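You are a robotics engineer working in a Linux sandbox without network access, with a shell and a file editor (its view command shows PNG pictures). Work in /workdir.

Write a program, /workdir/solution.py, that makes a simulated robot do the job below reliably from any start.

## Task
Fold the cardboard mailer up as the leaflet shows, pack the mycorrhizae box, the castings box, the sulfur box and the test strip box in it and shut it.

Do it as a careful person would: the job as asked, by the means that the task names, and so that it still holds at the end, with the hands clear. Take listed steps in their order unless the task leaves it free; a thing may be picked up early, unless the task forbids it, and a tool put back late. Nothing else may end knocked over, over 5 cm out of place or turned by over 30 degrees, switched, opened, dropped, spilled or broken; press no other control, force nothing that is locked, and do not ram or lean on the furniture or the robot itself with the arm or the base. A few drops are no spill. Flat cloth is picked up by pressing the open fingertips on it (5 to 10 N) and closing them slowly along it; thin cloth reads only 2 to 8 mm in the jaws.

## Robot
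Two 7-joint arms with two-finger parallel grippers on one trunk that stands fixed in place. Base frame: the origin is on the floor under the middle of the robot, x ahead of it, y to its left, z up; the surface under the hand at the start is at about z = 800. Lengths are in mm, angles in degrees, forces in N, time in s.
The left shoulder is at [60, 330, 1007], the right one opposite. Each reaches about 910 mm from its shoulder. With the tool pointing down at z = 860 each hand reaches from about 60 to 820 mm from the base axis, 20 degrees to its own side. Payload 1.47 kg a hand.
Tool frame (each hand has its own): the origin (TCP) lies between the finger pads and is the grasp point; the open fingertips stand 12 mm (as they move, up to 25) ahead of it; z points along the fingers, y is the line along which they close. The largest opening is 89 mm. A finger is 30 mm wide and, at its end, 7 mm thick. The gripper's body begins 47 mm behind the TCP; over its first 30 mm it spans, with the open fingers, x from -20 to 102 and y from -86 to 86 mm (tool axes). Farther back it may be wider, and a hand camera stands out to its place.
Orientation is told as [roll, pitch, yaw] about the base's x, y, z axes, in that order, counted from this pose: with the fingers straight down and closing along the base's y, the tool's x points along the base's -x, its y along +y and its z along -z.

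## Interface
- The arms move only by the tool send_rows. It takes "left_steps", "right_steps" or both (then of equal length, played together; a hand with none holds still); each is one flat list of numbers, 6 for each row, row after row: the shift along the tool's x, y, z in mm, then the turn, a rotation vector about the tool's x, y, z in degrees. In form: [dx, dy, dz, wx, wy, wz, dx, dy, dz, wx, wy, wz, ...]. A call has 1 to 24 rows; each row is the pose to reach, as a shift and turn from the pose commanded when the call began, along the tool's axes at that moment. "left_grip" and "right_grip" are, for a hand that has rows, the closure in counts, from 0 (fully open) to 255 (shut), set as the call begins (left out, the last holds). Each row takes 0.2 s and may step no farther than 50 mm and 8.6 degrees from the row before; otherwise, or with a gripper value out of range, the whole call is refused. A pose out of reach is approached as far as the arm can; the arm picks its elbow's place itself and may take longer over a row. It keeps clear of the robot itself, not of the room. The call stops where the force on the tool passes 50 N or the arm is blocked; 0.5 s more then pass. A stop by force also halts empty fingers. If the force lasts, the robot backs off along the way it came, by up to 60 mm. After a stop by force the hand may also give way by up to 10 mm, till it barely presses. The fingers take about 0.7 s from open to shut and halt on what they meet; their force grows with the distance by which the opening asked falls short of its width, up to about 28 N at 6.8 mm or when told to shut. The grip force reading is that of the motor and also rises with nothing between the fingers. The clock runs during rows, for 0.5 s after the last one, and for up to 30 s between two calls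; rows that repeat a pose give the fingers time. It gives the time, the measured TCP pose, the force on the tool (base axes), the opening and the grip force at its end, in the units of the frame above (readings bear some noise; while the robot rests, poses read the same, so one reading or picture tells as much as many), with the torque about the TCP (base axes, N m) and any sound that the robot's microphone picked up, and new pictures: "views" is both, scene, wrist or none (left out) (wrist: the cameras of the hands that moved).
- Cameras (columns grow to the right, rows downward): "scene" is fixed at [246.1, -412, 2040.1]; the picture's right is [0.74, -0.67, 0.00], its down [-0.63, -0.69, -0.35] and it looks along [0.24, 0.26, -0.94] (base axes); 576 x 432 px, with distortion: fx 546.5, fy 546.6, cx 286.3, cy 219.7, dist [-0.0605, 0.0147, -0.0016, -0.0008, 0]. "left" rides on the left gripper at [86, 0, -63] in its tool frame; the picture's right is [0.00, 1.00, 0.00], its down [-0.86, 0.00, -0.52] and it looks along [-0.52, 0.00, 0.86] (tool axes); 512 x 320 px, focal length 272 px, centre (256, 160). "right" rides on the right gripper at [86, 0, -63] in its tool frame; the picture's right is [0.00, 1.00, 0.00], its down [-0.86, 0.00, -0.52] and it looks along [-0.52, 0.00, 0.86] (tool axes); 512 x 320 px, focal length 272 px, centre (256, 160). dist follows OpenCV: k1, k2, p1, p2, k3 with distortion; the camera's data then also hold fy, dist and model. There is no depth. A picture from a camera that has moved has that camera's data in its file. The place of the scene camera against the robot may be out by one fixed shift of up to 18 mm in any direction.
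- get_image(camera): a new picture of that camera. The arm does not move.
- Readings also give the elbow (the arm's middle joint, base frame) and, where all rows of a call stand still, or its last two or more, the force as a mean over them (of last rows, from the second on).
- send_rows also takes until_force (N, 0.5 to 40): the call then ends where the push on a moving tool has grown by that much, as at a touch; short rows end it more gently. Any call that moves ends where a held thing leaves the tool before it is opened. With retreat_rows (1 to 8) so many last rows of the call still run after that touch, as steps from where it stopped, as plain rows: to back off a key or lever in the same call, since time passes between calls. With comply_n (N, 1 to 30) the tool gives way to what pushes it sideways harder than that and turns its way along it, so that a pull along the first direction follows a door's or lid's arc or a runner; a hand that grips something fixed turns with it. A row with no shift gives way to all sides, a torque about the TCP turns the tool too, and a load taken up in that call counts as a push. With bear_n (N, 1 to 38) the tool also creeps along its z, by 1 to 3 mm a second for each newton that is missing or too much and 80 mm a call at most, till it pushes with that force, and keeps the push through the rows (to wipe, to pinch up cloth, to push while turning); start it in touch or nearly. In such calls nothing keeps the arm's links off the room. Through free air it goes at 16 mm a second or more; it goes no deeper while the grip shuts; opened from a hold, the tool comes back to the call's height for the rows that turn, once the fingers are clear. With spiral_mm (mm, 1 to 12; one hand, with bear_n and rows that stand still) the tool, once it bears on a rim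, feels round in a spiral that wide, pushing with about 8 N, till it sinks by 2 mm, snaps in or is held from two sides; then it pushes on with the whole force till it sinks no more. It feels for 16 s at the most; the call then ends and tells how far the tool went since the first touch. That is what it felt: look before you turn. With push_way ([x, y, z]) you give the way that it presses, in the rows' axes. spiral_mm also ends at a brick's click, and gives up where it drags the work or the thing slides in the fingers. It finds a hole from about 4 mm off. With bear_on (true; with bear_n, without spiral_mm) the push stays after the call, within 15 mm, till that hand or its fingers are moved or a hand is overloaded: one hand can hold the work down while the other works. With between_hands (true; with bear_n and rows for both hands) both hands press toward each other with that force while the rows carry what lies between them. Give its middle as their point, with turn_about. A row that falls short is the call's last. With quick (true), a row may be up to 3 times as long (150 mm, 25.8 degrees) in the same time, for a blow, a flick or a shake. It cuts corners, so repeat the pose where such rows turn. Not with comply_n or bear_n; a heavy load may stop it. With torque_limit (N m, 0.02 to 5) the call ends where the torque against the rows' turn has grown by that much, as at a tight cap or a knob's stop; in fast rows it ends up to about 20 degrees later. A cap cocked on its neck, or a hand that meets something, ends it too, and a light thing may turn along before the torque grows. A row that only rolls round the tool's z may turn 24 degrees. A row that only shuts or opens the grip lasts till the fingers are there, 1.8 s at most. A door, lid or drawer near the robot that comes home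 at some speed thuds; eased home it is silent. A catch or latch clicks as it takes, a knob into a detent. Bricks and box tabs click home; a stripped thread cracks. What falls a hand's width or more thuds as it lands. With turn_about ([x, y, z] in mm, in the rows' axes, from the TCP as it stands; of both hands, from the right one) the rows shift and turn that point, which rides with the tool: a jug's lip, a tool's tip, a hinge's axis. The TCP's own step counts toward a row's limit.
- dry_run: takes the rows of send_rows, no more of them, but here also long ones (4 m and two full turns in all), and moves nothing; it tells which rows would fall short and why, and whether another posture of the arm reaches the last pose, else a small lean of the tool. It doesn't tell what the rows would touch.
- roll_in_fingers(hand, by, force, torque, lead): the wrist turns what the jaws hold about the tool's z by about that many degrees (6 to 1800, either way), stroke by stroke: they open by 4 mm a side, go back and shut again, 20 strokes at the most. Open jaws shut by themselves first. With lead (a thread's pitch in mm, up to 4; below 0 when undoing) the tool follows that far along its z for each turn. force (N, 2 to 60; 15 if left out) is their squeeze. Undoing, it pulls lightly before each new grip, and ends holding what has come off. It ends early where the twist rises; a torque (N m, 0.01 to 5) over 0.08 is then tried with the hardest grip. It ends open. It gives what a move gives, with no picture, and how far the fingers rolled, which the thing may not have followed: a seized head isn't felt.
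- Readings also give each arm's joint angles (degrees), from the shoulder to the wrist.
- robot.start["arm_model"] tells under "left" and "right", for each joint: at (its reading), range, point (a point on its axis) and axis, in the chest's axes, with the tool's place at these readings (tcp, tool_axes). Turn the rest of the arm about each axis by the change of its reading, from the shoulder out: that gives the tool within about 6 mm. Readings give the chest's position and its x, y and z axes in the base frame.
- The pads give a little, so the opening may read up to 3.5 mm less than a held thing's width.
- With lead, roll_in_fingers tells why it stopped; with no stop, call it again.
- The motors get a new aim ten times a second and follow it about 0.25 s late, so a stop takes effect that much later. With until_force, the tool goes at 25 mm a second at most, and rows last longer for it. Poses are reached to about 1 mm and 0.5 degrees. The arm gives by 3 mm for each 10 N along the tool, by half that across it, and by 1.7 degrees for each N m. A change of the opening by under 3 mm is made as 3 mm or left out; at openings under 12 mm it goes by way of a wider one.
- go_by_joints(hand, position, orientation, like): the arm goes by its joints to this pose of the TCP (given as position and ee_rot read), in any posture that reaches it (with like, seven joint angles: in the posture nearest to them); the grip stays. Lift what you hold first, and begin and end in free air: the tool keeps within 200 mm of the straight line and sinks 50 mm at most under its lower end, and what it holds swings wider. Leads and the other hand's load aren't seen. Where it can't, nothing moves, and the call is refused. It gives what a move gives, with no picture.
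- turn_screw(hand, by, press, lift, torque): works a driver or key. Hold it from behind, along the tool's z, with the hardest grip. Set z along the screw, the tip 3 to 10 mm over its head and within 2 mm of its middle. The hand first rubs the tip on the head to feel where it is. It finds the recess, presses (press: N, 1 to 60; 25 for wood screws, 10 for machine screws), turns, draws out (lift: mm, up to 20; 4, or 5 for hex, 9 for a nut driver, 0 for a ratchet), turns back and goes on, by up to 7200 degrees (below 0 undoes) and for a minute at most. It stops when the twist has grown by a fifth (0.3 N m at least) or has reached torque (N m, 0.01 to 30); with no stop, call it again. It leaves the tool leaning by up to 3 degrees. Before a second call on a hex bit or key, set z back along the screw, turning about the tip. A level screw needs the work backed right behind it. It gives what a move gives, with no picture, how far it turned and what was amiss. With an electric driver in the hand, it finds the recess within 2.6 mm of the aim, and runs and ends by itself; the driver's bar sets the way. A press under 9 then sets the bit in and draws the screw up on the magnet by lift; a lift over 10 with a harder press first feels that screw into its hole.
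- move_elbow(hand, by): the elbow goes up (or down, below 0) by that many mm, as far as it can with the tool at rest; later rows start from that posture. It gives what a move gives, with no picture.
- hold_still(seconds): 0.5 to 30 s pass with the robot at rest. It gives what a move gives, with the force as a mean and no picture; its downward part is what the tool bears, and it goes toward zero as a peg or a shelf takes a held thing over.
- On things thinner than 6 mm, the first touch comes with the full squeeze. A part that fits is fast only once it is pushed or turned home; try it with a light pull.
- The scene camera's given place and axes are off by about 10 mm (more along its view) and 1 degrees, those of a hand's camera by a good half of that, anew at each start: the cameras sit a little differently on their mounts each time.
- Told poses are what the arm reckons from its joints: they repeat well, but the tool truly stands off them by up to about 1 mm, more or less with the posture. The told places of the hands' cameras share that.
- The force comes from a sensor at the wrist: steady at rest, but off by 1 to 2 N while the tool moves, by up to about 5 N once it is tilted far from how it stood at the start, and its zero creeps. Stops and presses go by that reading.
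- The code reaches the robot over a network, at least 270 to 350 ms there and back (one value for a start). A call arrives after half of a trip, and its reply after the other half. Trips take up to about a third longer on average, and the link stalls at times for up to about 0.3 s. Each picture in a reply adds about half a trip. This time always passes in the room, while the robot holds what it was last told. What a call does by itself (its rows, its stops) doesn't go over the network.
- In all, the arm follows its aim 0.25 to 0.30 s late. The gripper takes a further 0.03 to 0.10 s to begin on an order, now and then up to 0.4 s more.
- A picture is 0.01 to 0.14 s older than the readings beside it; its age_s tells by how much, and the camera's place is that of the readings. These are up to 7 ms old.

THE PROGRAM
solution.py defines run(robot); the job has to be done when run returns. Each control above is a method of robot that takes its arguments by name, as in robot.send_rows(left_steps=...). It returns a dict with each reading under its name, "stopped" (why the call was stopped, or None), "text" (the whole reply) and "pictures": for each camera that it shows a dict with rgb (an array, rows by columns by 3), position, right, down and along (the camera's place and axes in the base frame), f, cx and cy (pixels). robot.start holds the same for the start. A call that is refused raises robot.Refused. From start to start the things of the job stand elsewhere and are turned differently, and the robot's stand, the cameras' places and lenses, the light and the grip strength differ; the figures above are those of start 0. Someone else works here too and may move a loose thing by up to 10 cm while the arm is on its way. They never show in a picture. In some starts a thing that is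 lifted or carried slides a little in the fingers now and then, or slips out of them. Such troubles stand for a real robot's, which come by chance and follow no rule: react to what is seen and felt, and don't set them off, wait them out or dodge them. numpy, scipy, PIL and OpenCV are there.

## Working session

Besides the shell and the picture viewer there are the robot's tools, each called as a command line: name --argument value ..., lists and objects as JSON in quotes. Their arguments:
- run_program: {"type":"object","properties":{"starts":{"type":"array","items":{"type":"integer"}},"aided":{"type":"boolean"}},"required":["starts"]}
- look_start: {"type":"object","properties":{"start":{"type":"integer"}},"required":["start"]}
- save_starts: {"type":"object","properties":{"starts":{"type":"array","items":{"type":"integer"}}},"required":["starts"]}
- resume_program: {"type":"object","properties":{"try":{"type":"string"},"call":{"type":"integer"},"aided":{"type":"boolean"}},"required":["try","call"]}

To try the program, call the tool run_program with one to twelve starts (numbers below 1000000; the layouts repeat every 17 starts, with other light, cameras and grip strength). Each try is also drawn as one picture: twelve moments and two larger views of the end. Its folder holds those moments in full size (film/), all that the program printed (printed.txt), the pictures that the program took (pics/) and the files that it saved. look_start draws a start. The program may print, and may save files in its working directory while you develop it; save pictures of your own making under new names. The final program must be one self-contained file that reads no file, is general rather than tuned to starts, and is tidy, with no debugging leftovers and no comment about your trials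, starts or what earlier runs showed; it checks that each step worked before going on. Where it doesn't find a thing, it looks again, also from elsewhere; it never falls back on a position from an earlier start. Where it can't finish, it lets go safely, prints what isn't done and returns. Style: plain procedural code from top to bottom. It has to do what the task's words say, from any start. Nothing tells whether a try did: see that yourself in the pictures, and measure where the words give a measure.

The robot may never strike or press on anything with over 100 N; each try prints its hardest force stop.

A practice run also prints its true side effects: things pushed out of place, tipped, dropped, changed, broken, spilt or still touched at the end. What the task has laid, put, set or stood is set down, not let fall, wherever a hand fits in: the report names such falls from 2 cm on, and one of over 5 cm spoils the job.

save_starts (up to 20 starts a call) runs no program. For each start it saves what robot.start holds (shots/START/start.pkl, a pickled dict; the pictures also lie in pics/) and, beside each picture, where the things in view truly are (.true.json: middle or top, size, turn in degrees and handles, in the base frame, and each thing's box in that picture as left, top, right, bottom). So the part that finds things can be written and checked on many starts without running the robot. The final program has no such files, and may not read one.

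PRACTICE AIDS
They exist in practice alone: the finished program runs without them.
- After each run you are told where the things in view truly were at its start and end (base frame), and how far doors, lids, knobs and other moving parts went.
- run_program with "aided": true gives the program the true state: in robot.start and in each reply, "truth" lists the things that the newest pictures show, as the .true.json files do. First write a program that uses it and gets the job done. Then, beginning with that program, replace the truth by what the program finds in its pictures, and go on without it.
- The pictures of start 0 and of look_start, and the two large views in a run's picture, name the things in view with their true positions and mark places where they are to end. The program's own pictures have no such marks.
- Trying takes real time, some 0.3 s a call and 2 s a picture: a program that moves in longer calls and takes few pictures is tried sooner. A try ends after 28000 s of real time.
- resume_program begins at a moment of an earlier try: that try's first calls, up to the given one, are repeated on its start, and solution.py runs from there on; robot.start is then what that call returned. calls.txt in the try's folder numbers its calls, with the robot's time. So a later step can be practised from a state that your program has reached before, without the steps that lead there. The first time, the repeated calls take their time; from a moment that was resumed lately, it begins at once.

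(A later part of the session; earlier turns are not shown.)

View /workdir/v/s0_scene.png

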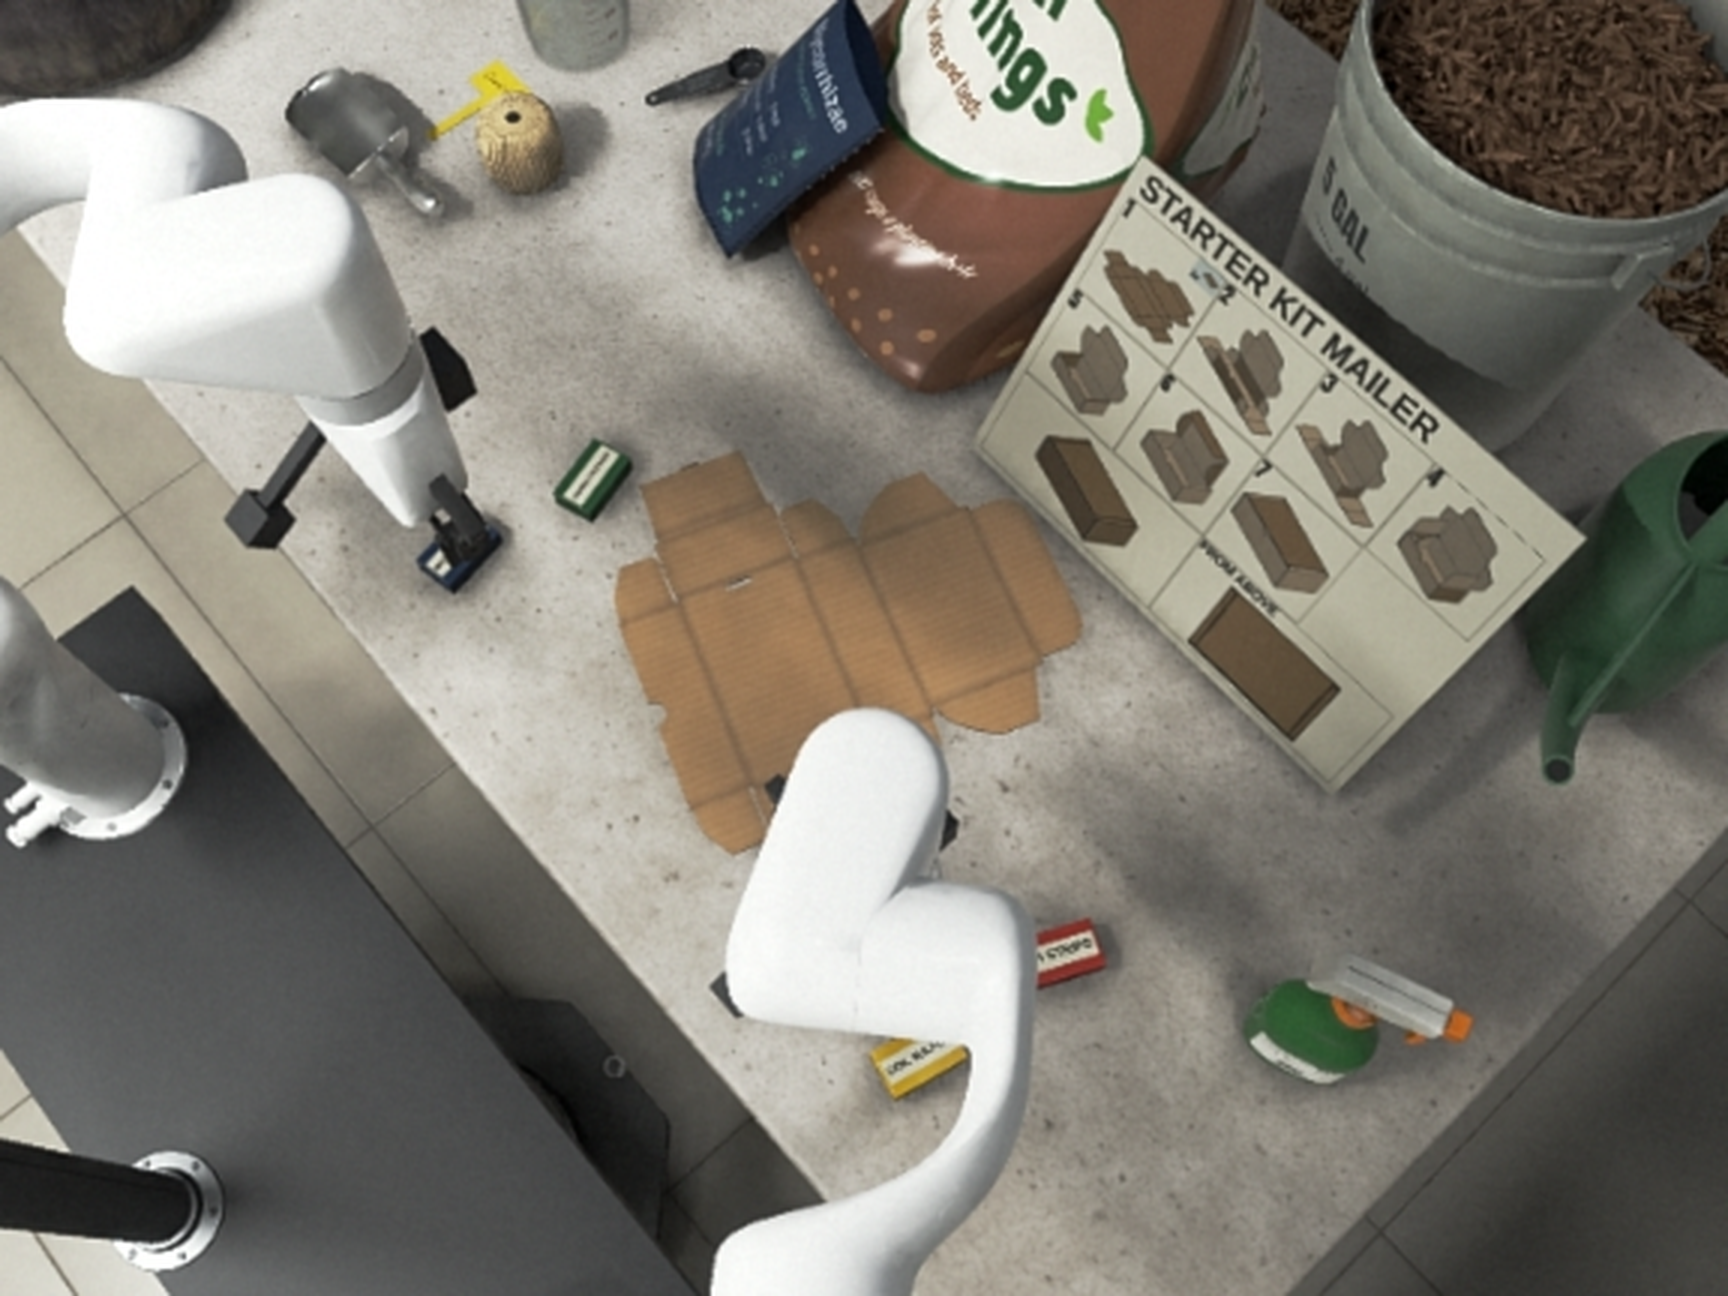

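View /workdir/v/s0_left.png

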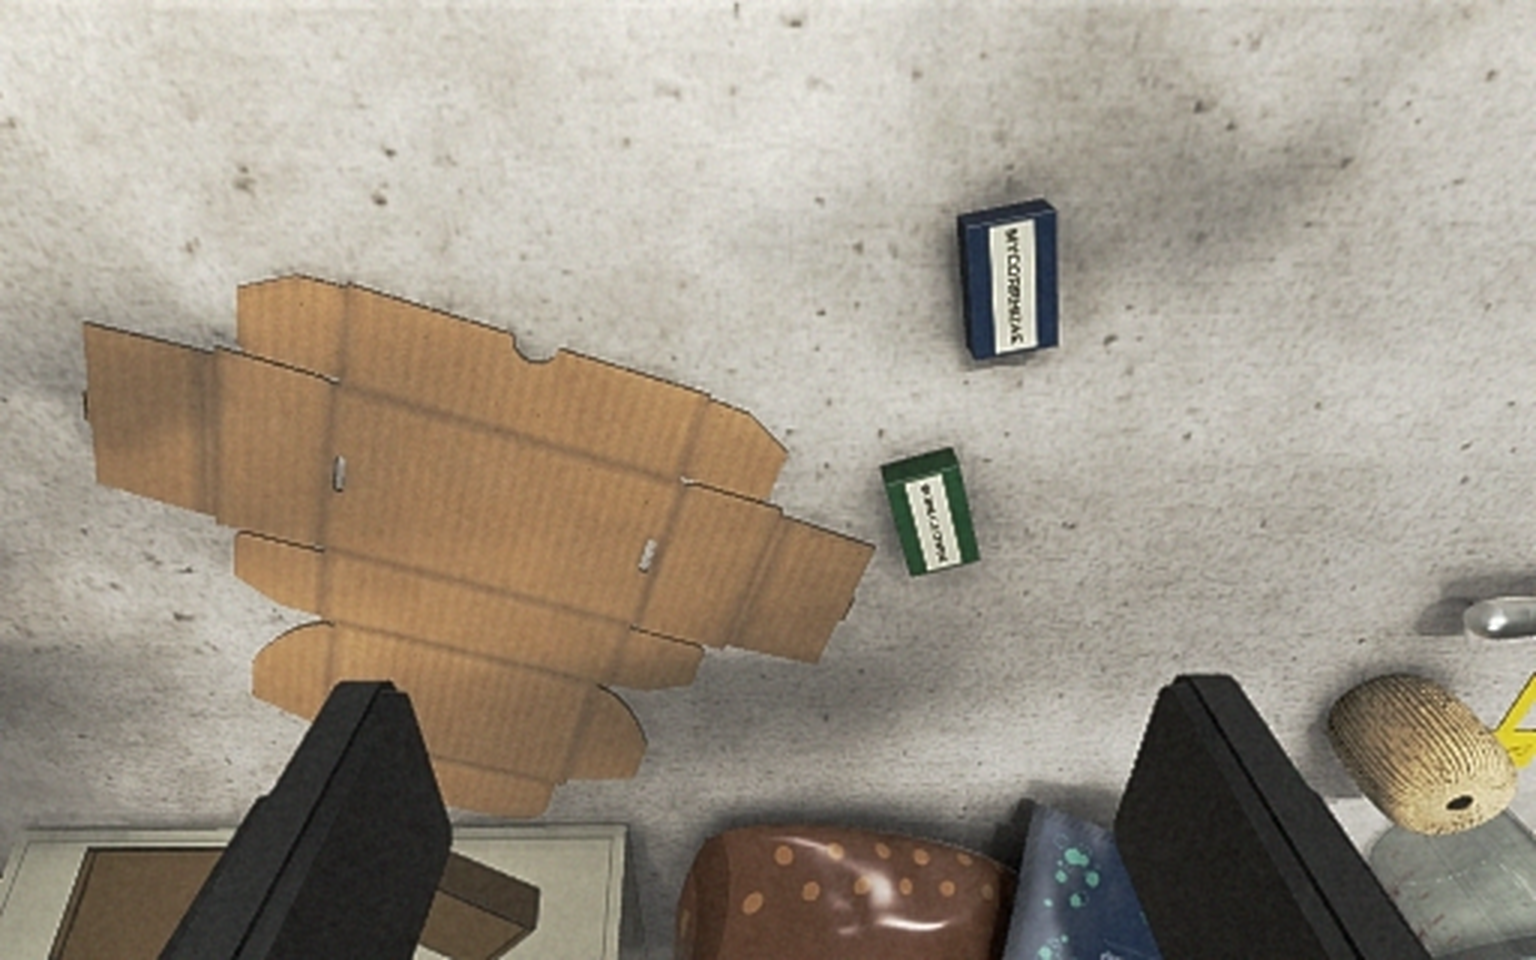

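View /workdir/v/all0.png

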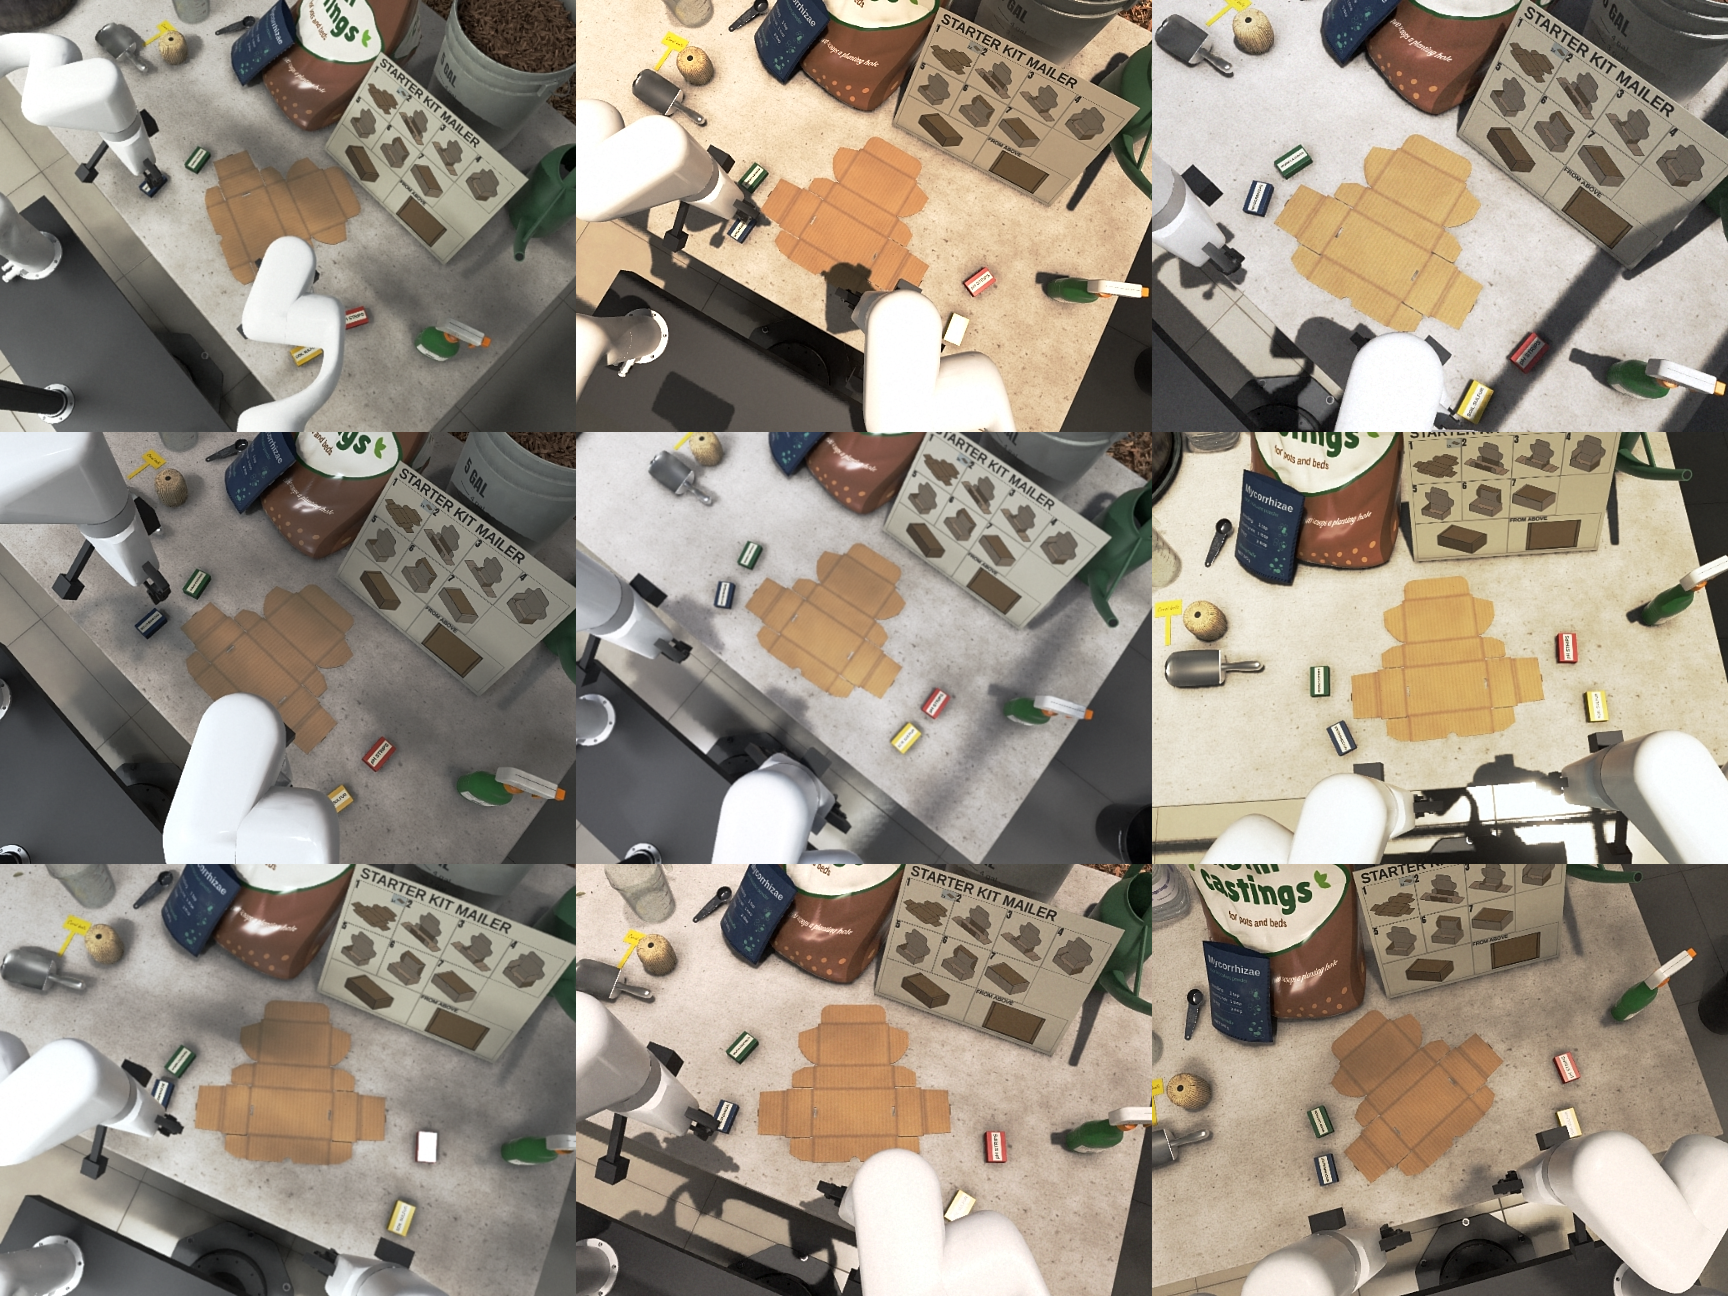

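View /workdir/v/all1.png

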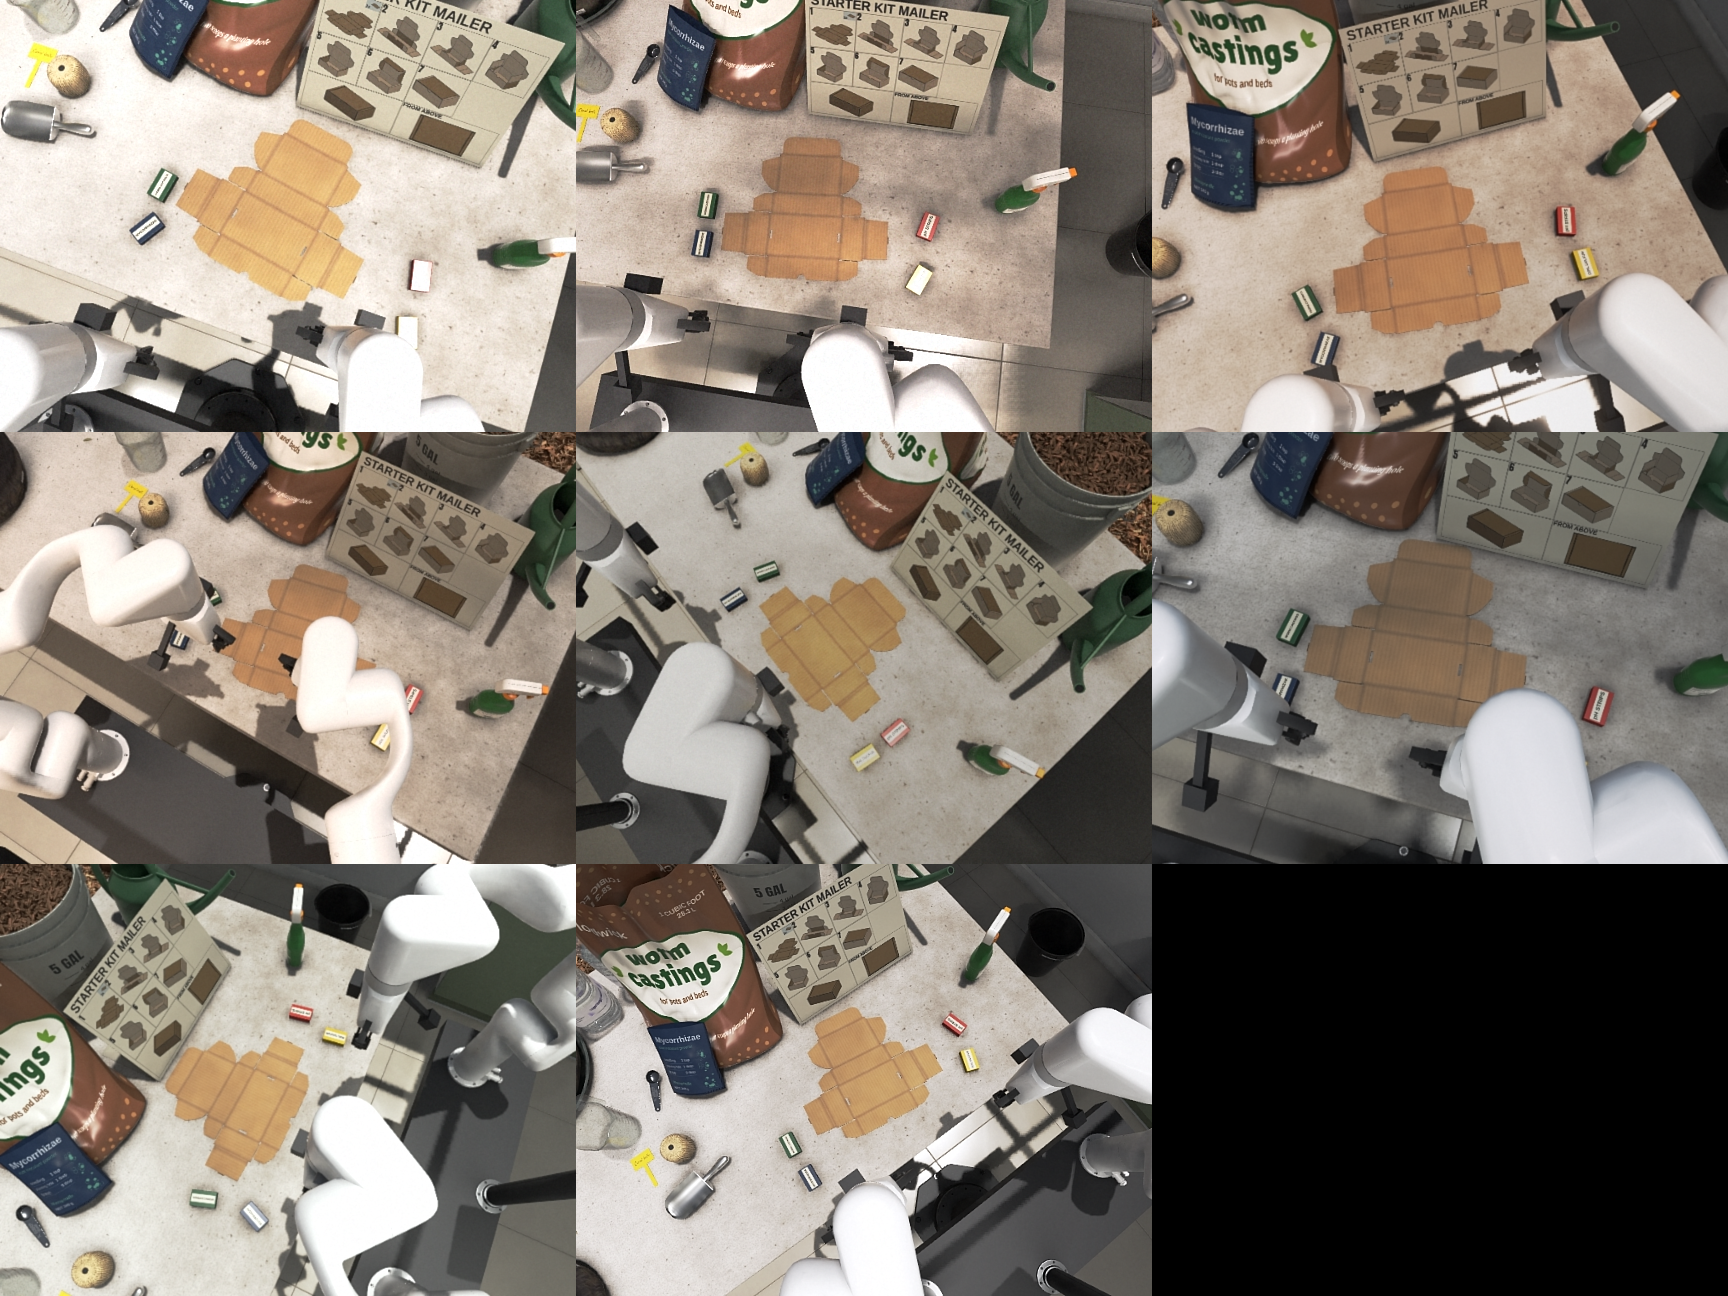

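```bash
cd /workdir; python3 - <<'E'
import json,pickle,numpy as np
for s in range(17):
    T={}
    for c in ['scene','left','right']:
        for t in json.load(open(f'/workdir/shots/{s}/pics/000_{c}.true.json'))['things']: T[t['name']]=t
    d=pickle.load(open(f'shots/{s}/start.pkl','rb'))
    m=T['cardboard mailer']
    print(s,m['centre'],m['size'],m['yaw'],m['foot_top_z'],T.get('cardboard mailer inside',{}).get('size'),'chest',d['chest position'],d['chest axes'][0], 'L',d['left_position'],'R',d['right_position'])
    print('    ',[(n.split()[0],T[n]['centre'],T[n]['size'],T[n]['yaw']) for n in T if n.endswith('box') or 'bottle' in n])
    print('    ',[n.replace('cardboard mailer ','') for n in T if not n.endswith('box')])
E
```

```text
0 [520.0, 11.0, 801.0] [176.0, 103.0, 3.0] -109.0 [800.0, 803.0] [132.0, 76.0] chest [-0.2, 0.0, 1007.0] [1.0, -0.0002, 0.0] L [360.2, 154.1, 1105.7] R [403.2, -227.2, 1035.4]
     [('mycorrhizae', [391.0, 261.0, 810.0], [62.0, 38.0, 20.0], 11.0), ('castings', [515.0, 240.0, 810.0], [62.0, 38.0, 20.0], 17.0), ('sulfur', [397.0, -297.0, 810.0], [62.0, 38.0, 20.0], -13.0), ('test', [527.0, -312.0, 810.0], [62.0, 38.0, 20.0], -25.0), ('small', [620.0, -485.0, 912.0], [99.0, 52.0, 225.0], 110.0)]
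     ['cardboard mailer', 'inside', 'right inner wall', 'right wall top', 'right outer wall', 'right front ear', 'right back ear', 'left front ear', 'front wall', 'right lid wing', 'small spray bottle', 'left outer wall']
1 [483.0, 23.0, 801.0] [176.0, 103.0, 3.0] -92.0 [800.0, 803.0] [132.0, 76.0] chest [-0.1, -0.1, 1006.9] [1.0, -0.0002, 0.0] L [411.8, 210.9, 1075.8] R [371.4, -123.7, 1104.8]
     [('mycorrhizae', [392.0, 236.0, 810.0], [62.0, 38.0, 20.0], -5.0), ('castings', [505.0, 274.0, 810.0], [62.0, 38.0, 20.0], -9.0), ('sulfur', [423.0, -293.0, 810.0], [62.0, 38.0, 20.0], 5.0), ('test', [541.0, -293.0, 810.0], [62.0, 38.0, 20.0], -26.0)]
     ['cardboard mailer', 'inside', 'left front ear', 'left inner wall', 'left wall top', 'left outer wall', 'right front ear', 'right wall top', 'right inner wall', 'right outer wall', 'left back ear', 'front wall']
2 [546.0, 9.0, 801.0] [176.0, 103.0, 3.0] -79.0 [800.0, 803.0] [132.0, 76.0] chest [0.1, -0.0, 1006.8] [1.0, -0.0002, 0.0] L [376.4, 107.8, 1107.5] R [413.5, -208.4, 1065.3]
     [('mycorrhizae', [476.0, 249.0, 810.0], [62.0, 38.0, 20.0], 28.0), ('castings', [573.0, 253.0, 810.0], [62.0, 38.0, 20.0], -11.0), ('sulfur', [465.0, -295.0, 810.0], [62.0, 38.0, 20.0], 12.0), ('test', [589.0, -315.0, 810.0], [62.0, 38.0, 20.0], -2.0)]
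     ['cardboard mailer', 'inside', 'right front ear', 'left front ear', 'right inner wall', 'right wall top', 'right outer wall', 'front wall', 'left wall top', 'left outer wall', 'left inner wall', 'right back ear']
3 [533.0, -82.0, 801.0] [176.0, 103.0, 3.0] -91.0 [800.0, 803.0] [132.0, 76.0] chest [-0.1, -0.2, 1007.0] [1.0, -0.0002, 0.0] L [458.0, 66.9, 1141.8] R [380.8, -262.7, 1103.2]
     [('mycorrhizae', [451.0, 168.0, 810.0], [62.0, 38.0, 20.0], 1.0), ('castings', [590.0, 168.0, 810.0], [62.0, 38.0, 20.0], 16.0), ('sulfur', [453.0, -384.0, 810.0], [62.0, 38.0, 20.0], -11.0), ('test', [584.0, -386.0, 810.0], [62.0, 38.0, 20.0], 0.0)]
     ['cardboard mailer', 'inside', 'right front ear', 'right inner wall', 'right wall top', 'right outer wall', 'left front ear', 'left wall top', 'left inner wall', 'left outer wall', 'front wall', 'left back ear']
4 [573.0, 0.0, 801.0] [176.0, 103.0, 3.0] -86.0 [800.0, 803.0] [132.0, 76.0] chest [-0.1, -0.0, 1007.1] [1.0, 0.0, 0.0] L [373.4, 119.8, 1172.3] R [340.3, -193.0, 1158.4]
     [('mycorrhizae', [504.0, 249.0, 810.0], [62.0, 38.0, 20.0], 30.0), ('castings', [620.0, 269.0, 810.0], [62.0, 38.0, 20.0], 15.0), ('sulfur', [505.0, -300.0, 810.0], [62.0, 38.0, 20.0], -5.0), ('test', [611.0, -307.0, 810.0], [62.0, 38.0, 20.0], 2.0)]
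     ['cardboard mailer', 'inside', 'left front ear', 'right front ear', 'front wall', 'left wall top', 'left outer wall', 'left inner wall', 'right inner wall', 'right wall top', 'right outer wall']
5 [585.0, 53.0, 801.0] [176.0, 103.0, 3.0] -88.0 [800.0, 803.0] [132.0, 76.0] chest [-0.0, 0.2, 1007.0] [1.0, -0.0002, 0.0] L [355.2, 165.8, 1105.3] R [370.1, -125.5, 1106.9]
     [('mycorrhizae', [493.0, 274.0, 810.0], [62.0, 38.0, 20.0], 24.0), ('castings', [615.0, 317.0, 810.0], [62.0, 38.0, 20.0], 0.0), ('sulfur', [520.0, -252.0, 810.0], [62.0, 38.0, 20.0], -1.0), ('test', [649.0, -208.0, 810.0], [62.0, 38.0, 20.0], -5.0)]
     ['cardboard mailer', 'inside', 'left front ear', 'right front ear', 'front wall', 'right inner wall', 'right wall top', 'left outer wall', 'left wall top', 'right outer wall', 'left inner wall', 'left back ear']
6 [554.0, -1.0, 801.0] [176.0, 103.0, 3.0] -70.0 [800.0, 803.0] [132.0, 76.0] chest [-0.1, 0.2, 1007.0] [1.0, 0.0, 0.0] L [419.3, 196.0, 1068.0] R [342.2, -190.4, 1163.0]
     [('mycorrhizae', [477.0, 265.0, 810.0], [62.0, 38.0, 20.0], 8.0), ('castings', [561.0, 260.0, 810.0], [62.0, 38.0, 20.0], -11.0), ('sulfur', [444.0, -290.0, 810.0], [62.0, 38.0, 20.0], 1.0), ('test', [598.0, -288.0, 810.0], [62.0, 38.0, 20.0], 18.0)]
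     ['cardboard mailer', 'inside', 'left inner wall', 'left wall top', 'left front ear', 'left outer wall', 'left back ear', 'front wall', 'left lid wing', 'back wall', 'right front ear', 'lid']
7 [553.0, -55.0, 801.0] [176.0, 103.0, 3.0] -68.0 [800.0, 803.0] [132.0, 76.0] chest [-0.1, 0.0, 1007.0] [1.0, 0.0, 0.0] L [368.3, 132.3, 1151.0] R [351.4, -172.0, 1107.9]
     [('mycorrhizae', [443.0, 189.0, 810.0], [62.0, 38.0, 20.0], 3.0), ('castings', [597.0, 222.0, 810.0], [62.0, 38.0, 20.0], -16.0), ('sulfur', [443.0, -320.0, 810.0], [62.0, 38.0, 20.0], -12.0), ('test', [586.0, -352.0, 810.0], [62.0, 38.0, 20.0], 20.0)]
     ['cardboard mailer', 'inside', 'front wall', 'right front ear', 'left inner wall', 'left front ear', 'left wall top', 'left outer wall', 'right outer wall', 'right wall top', 'right inner wall', 'left back ear']
8 [564.0, 33.0, 801.0] [176.0, 103.0, 3.0] -62.0 [800.0, 803.0] [132.0, 76.0] chest [-0.2, -0.2, 1006.9] [1.0, -0.0002, 0.0] L [350.0, 175.6, 1158.6] R [375.5, -110.9, 1135.0]
     [('mycorrhizae', [482.0, 273.0, 810.0], [62.0, 38.0, 20.0], 1.0), ('castings', [587.0, 264.0, 810.0], [62.0, 38.0, 20.0], 9.0), ('sulfur', [445.0, -261.0, 810.0], [62.0, 38.0, 20.0], 1.0), ('test', [565.0, -295.0, 810.0], [62.0, 38.0, 20.0], 5.0)]
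     ['cardboard mailer', 'inside', 'front wall', 'right front ear', 'left front ear', 'left inner wall', 'left wall top', 'left outer wall', 'right outer wall', 'right wall top', 'left back ear', 'right inner wall']
9 [599.0, 67.0, 801.0] [176.0, 103.0, 3.0] -100.0 [800.0, 803.0] [132.0, 76.0] chest [-0.1, -0.1, 1007.2] [1.0, 0.0, 0.0] L [342.8, 189.9, 1124.2] R [445.3, -126.6, 1037.9]
     [('mycorrhizae', [522.0, 305.0, 810.0], [62.0, 38.0, 20.0], -31.0), ('castings', [617.0, 309.0, 810.0], [62.0, 38.0, 20.0], -9.0), ('sulfur', [499.0, -262.0, 810.0], [62.0, 38.0, 20.0], 16.0), ('test', [615.0, -255.0, 810.0], [62.0, 38.0, 20.0], 11.0)]
     ['cardboard mailer', 'inside', 'right front ear', 'right inner wall', 'right wall top', 'right outer wall', 'front wall', 'right back ear', 'back wall', 'left front ear', 'right lid wing', 'lid']
10 [566.0, 11.0, 801.0] [176.0, 103.0, 3.0] -85.0 [800.0, 803.0] [132.0, 76.0] chest [-0.1, -0.1, 1007.0] [1.0, -0.0002, 0.0] L [366.4, 138.8, 1158.2] R [365.9, -138.6, 1150.9]
     [('mycorrhizae', [512.0, 250.0, 810.0], [62.0, 38.0, 20.0], 1.0), ('castings', [606.0, 257.0, 810.0], [62.0, 38.0, 20.0], 2.0), ('sulfur', [499.0, -272.0, 810.0], [62.0, 38.0, 20.0], -24.0), ('test', [628.0, -279.0, 810.0], [62.0, 38.0, 20.0], -14.0)]
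     ['cardboard mailer', 'inside', 'right front ear', 'left front ear', 'front wall', 'left wall top', 'left outer wall', 'left inner wall', 'right wall top', 'right outer wall', 'right inner wall', 'left back ear']
11 [587.0, -41.0, 801.0] [176.0, 103.0, 3.0] -98.0 [800.0, 803.0] [132.0, 76.0] chest [0.1, -0.1, 1007.0] [1.0, -0.0002, 0.0] L [365.6, 140.1, 1088.7] R [357.4, -159.9, 1116.9]
     [('mycorrhizae', [503.0, 198.0, 810.0], [62.0, 38.0, 20.0], -31.0), ('castings', [605.0, 214.0, 810.0], [62.0, 38.0, 20.0], 14.0), ('sulfur', [516.0, -356.0, 810.0], [62.0, 38.0, 20.0], -5.0), ('test', [616.0, -354.0, 810.0], [62.0, 38.0, 20.0], -19.0)]
     ['cardboard mailer', 'inside', 'left front ear', 'right front ear', 'front wall', 'left wall top', 'left inner wall', 'left outer wall', 'right wall top', 'right inner wall', 'right outer wall', 'right back ear']
12 [499.0, 39.0, 801.0] [176.0, 103.0, 3.0] -78.0 [800.0, 803.0] [132.0, 76.0] chest [-0.0, 0.0, 1007.0] [1.0, 0.0, 0.0] L [359.5, 155.2, 1172.3] R [381.0, -90.4, 1144.3]
     [('mycorrhizae', [406.0, 310.0, 810.0], [62.0, 38.0, 20.0], 11.0), ('castings', [521.0, 305.0, 810.0], [62.0, 38.0, 20.0], -31.0), ('sulfur', [433.0, -244.0, 810.0], [62.0, 38.0, 20.0], -3.0), ('test', [544.0, -259.0, 810.0], [62.0, 38.0, 20.0], 0.0)]
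     ['cardboard mailer', 'inside', 'right front ear', 'front wall', 'right outer wall', 'right wall top', 'left front ear', 'right inner wall', 'left wall top', 'left outer wall', 'left inner wall', 'right back ear']
13 [532.0, -6.0, 801.0] [176.0, 103.0, 3.0] -90.0 [800.0, 803.0] [132.0, 76.0] chest [0.0, -0.1, 1007.0] [1.0, -0.0002, 0.0] L [352.6, 171.3, 1161.4] R [370.4, -127.0, 1127.2]
     [('mycorrhizae', [448.0, 248.0, 810.0], [62.0, 38.0, 20.0], -4.0), ('castings', [564.0, 258.0, 810.0], [62.0, 38.0, 20.0], -18.0), ('sulfur', [454.0, -289.0, 810.0], [62.0, 38.0, 20.0], -6.0), ('test', [548.0, -291.0, 810.0], [62.0, 38.0, 20.0], 0.0)]
     ['cardboard mailer', 'inside', 'right front ear', 'front wall', 'right outer wall', 'right wall top', 'right inner wall', 'left front ear', 'right back ear', 'left inner wall', 'left wall top', 'left outer wall']
14 [571.0, 24.0, 801.0] [176.0, 103.0, 3.0] -84.0 [800.0, 803.0] [132.0, 76.0] chest [-0.0, -0.2, 1007.0] [1.0, -0.0002, 0.0] L [366.2, 140.1, 1127.7] R [367.5, -134.4, 1140.4]
     [('mycorrhizae', [454.0, 237.0, 810.0], [62.0, 38.0, 20.0], -2.0), ('castings', [577.0, 261.0, 810.0], [62.0, 38.0, 20.0], -7.0), ('sulfur', [447.0, -285.0, 810.0], [62.0, 38.0, 20.0], -12.0), ('test', [576.0, -311.0, 810.0], [62.0, 38.0, 20.0], -7.0)]
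     ['cardboard mailer', 'inside', 'left front ear', 'right front ear', 'front wall', 'left wall top', 'left outer wall', 'left inner wall', 'right wall top', 'right outer wall', 'right inner wall', 'left back ear']
15 [561.0, 49.0, 801.0] [176.0, 103.0, 3.0] -91.0 [800.0, 803.0] [132.0, 76.0] chest [-0.1, -0.1, 1007.0] [1.0, -0.0002, 0.0] L [349.2, 177.1, 1119.4] R [376.1, -109.9, 1124.4]
     [('mycorrhizae', [441.0, 304.0, 810.0], [62.0, 38.0, 20.0], -21.0), ('castings', [570.0, 320.0, 810.0], [62.0, 38.0, 20.0], 19.0), ('sulfur', [450.0, -217.0, 810.0], [62.0, 38.0, 20.0], 7.0), ('test', [567.0, -246.0, 810.0], [62.0, 38.0, 20.0], 9.0)]
     ['cardboard mailer', 'inside', 'right front ear', 'left front ear', 'front wall', 'right inner wall', 'right wall top', 'right outer wall', 'left outer wall', 'left wall top', 'left inner wall', 'right back ear']
16 [599.0, 92.0, 801.0] [176.0, 103.0, 3.0] -98.0 [800.0, 803.0] [132.0, 76.0] chest [-0.1, -0.2, 1006.9] [1.0, -0.0002, 0.0] L [379.4, 264.6, 1168.5] R [380.4, -92.0, 1123.5]
     [('mycorrhizae', [499.0, 375.0, 810.0], [62.0, 38.0, 20.0], -4.0), ('castings', [602.0, 370.0, 810.0], [62.0, 38.0, 20.0], -6.0), ('sulfur', [502.0, -175.0, 810.0], [62.0, 38.0, 20.0], -21.0), ('test', [611.0, -209.0, 810.0], [62.0, 38.0, 20.0], 14.0)]
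     ['cardboard mailer', 'inside', 'right front ear', 'right inner wall', 'right wall top', 'right outer wall', 'front wall', 'left front ear', 'right back ear', 'left wall top', 'left outer wall', 'left inner wall']
```

```bash
cd /workdir; mkdir -p dev; cat > dev/base.py <<'E'
import numpy as np, cv2, json, time
from scipy.spatial.transform import Rotation as Rot
from PIL import Image

R0 = np.diag([-1.0, 1.0, -1.0])
CMD = {}
LAST = {}

def rpy(r, p, y):
    return Rot.from_euler('xyz', [r, p, y], degrees=True).as_matrix() @ R0

def to_rpy(R):
    return Rot.from_matrix(R @ R0.T).as_euler('xyz', degrees=True)

def meas(r, h):
    return np.array(r[h + '_position'], float), rpy(*r[h + '_ee_rot'])

def init(robot):
    LAST['r'] = robot.start
    for h in ('left', 'right'):
        CMD[h] = meas(robot.start, h)

def interp(a, b, step, turn):
    rv = Rot.from_matrix(a[1].T @ b[1]).as_rotvec()
    n = max(1, int(np.ceil(max(np.linalg.norm(b[0] - a[0]) / step, np.degrees(np.linalg.norm(rv)) / turn))))
    return [(a[0] + (b[0] - a[0]) * k / n, a[1] @ Rot.from_rotvec(rv * k / n).as_matrix()) for k in range(1, n + 1)]

def rows_of(h, poses):
    p0, Q = CMD[h]
    out = []
    for p, R in poses:
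        out += list(Q.T @ (p - p0)) + list(np.degrees(Rot.from_matrix(Q.T @ R).as_rotvec()))
    return [float(round(v, 3)) for v in out]

def move(robot, left=None, right=None, step=40, turn=8, views='none', **kw):
    paths = {}
    for h, w in (('left', left), ('right', right)):
        if w is None: continue
        if isinstance(w, tuple): w = [w]
        cur = CMD[h]; path = []
        for p, R in w:
            t = (np.array(p, float), R)
            path += interp(cur, t, step, turn); cur = t
        paths[h] = path
    n = max(len(p) for p in paths.values())
    for h in paths: paths[h] += [paths[h][-1]] * (n - len(paths[h]))
    for i in range(0, n, 24):
        a = dict(kw)
        for h in paths: a[h + '_steps'] = rows_of(h, paths[h][i:i + 24])
        if i + 24 >= n and views != 'none': a['views'] = views
        r = robot.send_rows(**a)
        LAST['r'] = r
        if r['stopped']:
            print('stopped', r['stopped'])
            for h in paths: CMD[h] = meas(r, h)
            return r
        for h in paths: CMD[h] = paths[h][i:i + 24][-1]
    return r
E
cat dev/base.py > solution.py; cat >> solution.py <<'E'

def run(robot):
    init(robot)
    print([k for k in robot.start])
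    r = move(robot, left=([520, 330, 1050], rpy(0, 0, 0)), right=([680, -170, 1060], rpy(0, -30, -8)), views='both')
    print(r['text'])
    r = move(robot, right=([740, -120, 1020], rpy(0, -35, -8)), views='wrist')
    r = move(robot, right=([730, -240, 1020], rpy(0, -35, -8)), views='wrist')
    r = move(robot, right=([740, -170, 960], rpy(0, -25, -8)), views='wrist')
    r = move(robot, right=([600, -170, 1060], rpy(0, 0, 0)))
    r = move(robot, right=([620, 0, 1020], rpy(0, 31, 0)), views='both')
    print(r['text'])
    print(r.get('truth'))
    r = move(robot, right=([450, -100, 1000], rpy(0, 0, 0)), left=([450, 160, 1000], rpy(0, 0, 0)))
    r = move(robot, right=([450, -100, 1000], rpy(60, 0, 90)), left=([450, 160, 1000], rpy(0, 0, 0)), views='both')
    print(r['text'])
E
```

```text
(no output)
```

run_program --starts '[0]' --aided true

```text
start 0: the program ran to its end; ended at 23 s after 8 calls; force stops 0; side effects: none; picture: runs/002_start0/film.png
truly, at the start (base frame, mm): cardboard mailer middle [520.0, 11.0, 801.0], turned -109.0 degrees; mycorrhizae box middle [391.0, 261.0, 810.0], turned 11.0 degrees; cardboard mailer inside top [524.0, 9.0, 803.0], turned -109.0 degrees; castings box middle [515.0, 240.0, 810.0], turned 17.0 degrees; sulfur box middle [397.0, -297.0, 810.0], turned -13.0 degrees; test strip box middle [527.0, -312.0, 810.0], turned -25.0 degrees; cardboard mailer right inner wall middle [462.0, -153.0, 801.0], turned to -0.0 degrees (shut 90.0, open 0.0); cardboard mailer right wall top middle [472.0, -126.0, 801.0], turned to -0.0 degrees (shut 90.0, open 0.0); cardboard mailer right outer wall middle [482.0, -98.0, 801.0], turned to -0.0 degrees (shut 90.0, open 0.0); cardboard mailer right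 front ear middle [412.0, -65.0, 801.0], turned to -0.0 degrees (shut 90.0, open 0.0); cardboard mailer right back ear middle [557.0, -116.0, 801.0], turned to 0.0 degrees (shut 90.0, open 0.0); cardboard mailer left front ear middle [483.0, 137.0, 801.0], turned to -0.0 degrees (shut 90.0, open 0.0); cardboard mailer front wall middle [446.0, 36.0, 801.0], turned to 0.0 degrees (shut 90.0, open 0.0); cardboard mailer right lid wing middle [634.0, -132.0, 801.0], turned to 0.0 degrees (shut 90.0, open 0.0); small spray bottle middle [620.0, -485.0, 912.0], turned 110.0 degrees; cardboard mailer left outer wall middle [558.0, 119.0, 801.0], turned to -0.0 degrees (shut 90.0, open 0.0)
truly, at the end (base frame, mm): cardboard mailer middle [520.0, 11.0, 801.0], turned -109.0 degrees; mycorrhizae box middle [391.0, 261.0, 810.0], turned 11.0 degrees; cardboard mailer inside top [524.0, 9.0, 803.0], turned -109.0 degrees; castings box middle [515.0, 240.0, 810.0], turned 17.0 degrees; cardboard mailer right inner wall middle [462.0, -153.0, 801.0], turned to -0.0 degrees (shut 90.0, open 0.0); cardboard mailer right wall top middle [472.0, -126.0, 801.0], turned to -0.0 degrees (shut 90.0, open 0.0); cardboard mailer right outer wall middle [482.0, -98.0, 801.0], turned to -0.0 degrees (shut 90.0, open 0.0); cardboard mailer left front ear middle [483.0, 137.0, 801.0], turned to -0.0 degrees (shut 90.0, open 0.0); cardboard mailer right back ear middle [557.0, -116.0, 801.0], turned to 0.0 degrees (shut 90.0, open 0.0); cardboard mailer right front ear middle [412.0, -65.0, 801.0], turned to -0.0 degrees (shut 90.0, open 0.0); cardboard mailer left outer wall middle [558.0, 119.0, 801.0], turned to -0.0 degrees (shut 90.0, open 0.0); cardboard mailer left wall top middle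 [568.0, 147.0, 801.0], turned to -0.0 degrees (shut 90.0, open 0.0); cardboard mailer front wall middle [446.0, 36.0, 801.0], turned to 0.0 degrees (shut 90.0, open 0.0); cardboard mailer left inner wall middle [577.0, 175.0, 801.0], turned to -0.0 degrees (shut 90.0, open 0.0); cardboard mailer right lid wing middle [634.0, -132.0, 801.0], turned to 0.0 degrees (shut 90.0, open 0.0); cardboard mailer left back ear middle [628.0, 86.0, 801.0], turned to 0.0 degrees (shut 90.0, open 0.0)
truly, parts that move: cardboard mailer right inner wall turns from 90 (shut) to 0 (open) degrees: -0 at the start, -0 to -0 on the way, -0 at the end; cardboard mailer right wall top turns from 90 (shut) to 0 (open) degrees: -0 at the start, -0 to -0 on the way, -0 at the end; cardboard mailer right outer wall turns from 90 (shut) to 0 (open) degrees: -0 at the start, -0 to -0 on the way, -0 at the end; cardboard mailer right front ear turns from 90 (shut) to 0 (open) degrees: -0 at the start, -0 to -0 on the way, -0 at the end; cardboard mailer right back ear turns from 90 (shut) to 0 (open) degrees: 0 at the start, 0 to 0 on the way, 0 at the end; cardboard mailer left front ear turns from 90 (shut) to 0 (open) degrees: -0 at the start, -0 to -0 on the way, -0 at the end; cardboard mailer front wall turns from 90 (shut) to 0 (open) degrees: 0 at the start, 0 to 0 on the way, 0 at the end; cardboard mailer right lid wing turns from 90 (shut) to 0 (open) degrees: 0 at the start, 0 to 0 on the way, 0 at the end
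': [90.0, 0.0]}, {'name': 'cardboard mailer lid', 'centre': [666.0, -41.0, 801.0], 'moves': 'turns', 'axis': [-0.33, -0.94, 0.0], 'pivot': [618.0, -24.0, 801.0], 'now': -0.0, 'shut_open': [90.0, 0.0]}, {'name': 'cardboard mailer back wall', 'centre': [594.0, -15.0, 801.0], 'moves': 'turns', 'axis': [-0.33, -0.94, 0.0], 'pivot': [568.0, -6.0, 801.0], 'now': -0.0, 'shut_open': [90.0, 0.0]}, {'name': 'cardboard mailer right outer wall', 'centre': [482.0, -98.0, 801.0], 'moves': 'turns', 'axis': [-0.94, 0.33, 0.0], 'pivot': [491.0, -73.0, 801.0], 'now': -0.0, 'shut_open': [90.0, 0.0]}, {'name': 'cardboard mailer tuck flap', 'centre': [734.0, -65.0, 801.0], 'handles': [[748.0, -70.0, 801.0]], 'moves': 'turns', 'axis': [-0.33, -0.94, 0.0], 'pivot': [712.0, -57.0, 801.0], 'now': -0.0, 'shut_open': [90.0, 0.0]}, {'name': 'cardboard mailer right wall top', 'centre': [472.0, -126.0, 801.0], 'moves': 'turns', 'axis': [-0.94, 0.33, 0.0], 'pivot': [473.0, -123.0, 801.0], 'now': -0.0, 'shut_open': [90.0, 0.0]}, {'name': 'cardboard mailer right inner wall', 'centre': [462.0, -153.0, 801.0], 'handles': [[456.0, -171.0, 801.0]], 'moves': 'turns', 'axis': [-0.94, 0.33, 0.0], 'pivot': [471.0, -129.0, 801.0], 'now': -0.0, 'shut_open': [90.0, 0.0]}, {'name': 'cardboard mailer left lid wing', 'centre': [698.0, 50.0, 801.0], 'handles': [[714.0, 62.0, 801.0]], 'moves': 'turns', 'axis': [0.94, -0.33, 0.0], 'pivot': [689.0, 33.0, 801.0], 'now': 0.0, 'shut_open': [90.0, 0.0]}, {'name': 'cardboard mailer left back ear', 'centre': [628.0, 86.0, 801.0], 'handles': [[630.0, 104.0, 801.0]], 'moves': 'turns', 'axis': [0.94, -0.33, 0.0], 'pivot': [622.0, 65.0, 801.0], 'now': 0.0, 'shut_open': [90.0, 0.0]}]
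t: 22.4
left_position: [449.9, 160.0, 999.9]
left_ee_rot: [0.0, 0.0, 0.0]
left_force: [-0.5, 0.1, -0.4]
left_wrist_torque: [-0.03, -0.07, -0.01]
left_width: 88.8
left_grip_force: 0.0
left_joint angles: [64.0, -12.3, -37.4, 121.7, -8.0, 68.2, -149.8]
left_elbow: [79.0, 363.0, 1301.9]
right_position: [450.7, -192.6, 974.0]
right_ee_rot: [42.4, 0.6, 87.6]
right_force: [-0.2, -0.9, -0.5]
right_wrist_torque: [0.1, 0.03, -0.09]
right_width: 88.8
right_grip_force: 0.0
right_joint angles: [164.8, -108.8, -33.2, 76.4, -65.0, 156.0, -175.2]
right_elbow: [349.0, -379.0, 954.1]
left joints allow a turn about the tool's z of: [70.0, -330.0]
right joints allow a turn about the tool's z of: [360.0, 0.0]
chest position: [-0.2, 0.0, 1007.0]
chest axes: [[1.0, 0.0, 0.0], [0.0, 1.0, 0.0], [0.0, 0.0, 1.0]]
```

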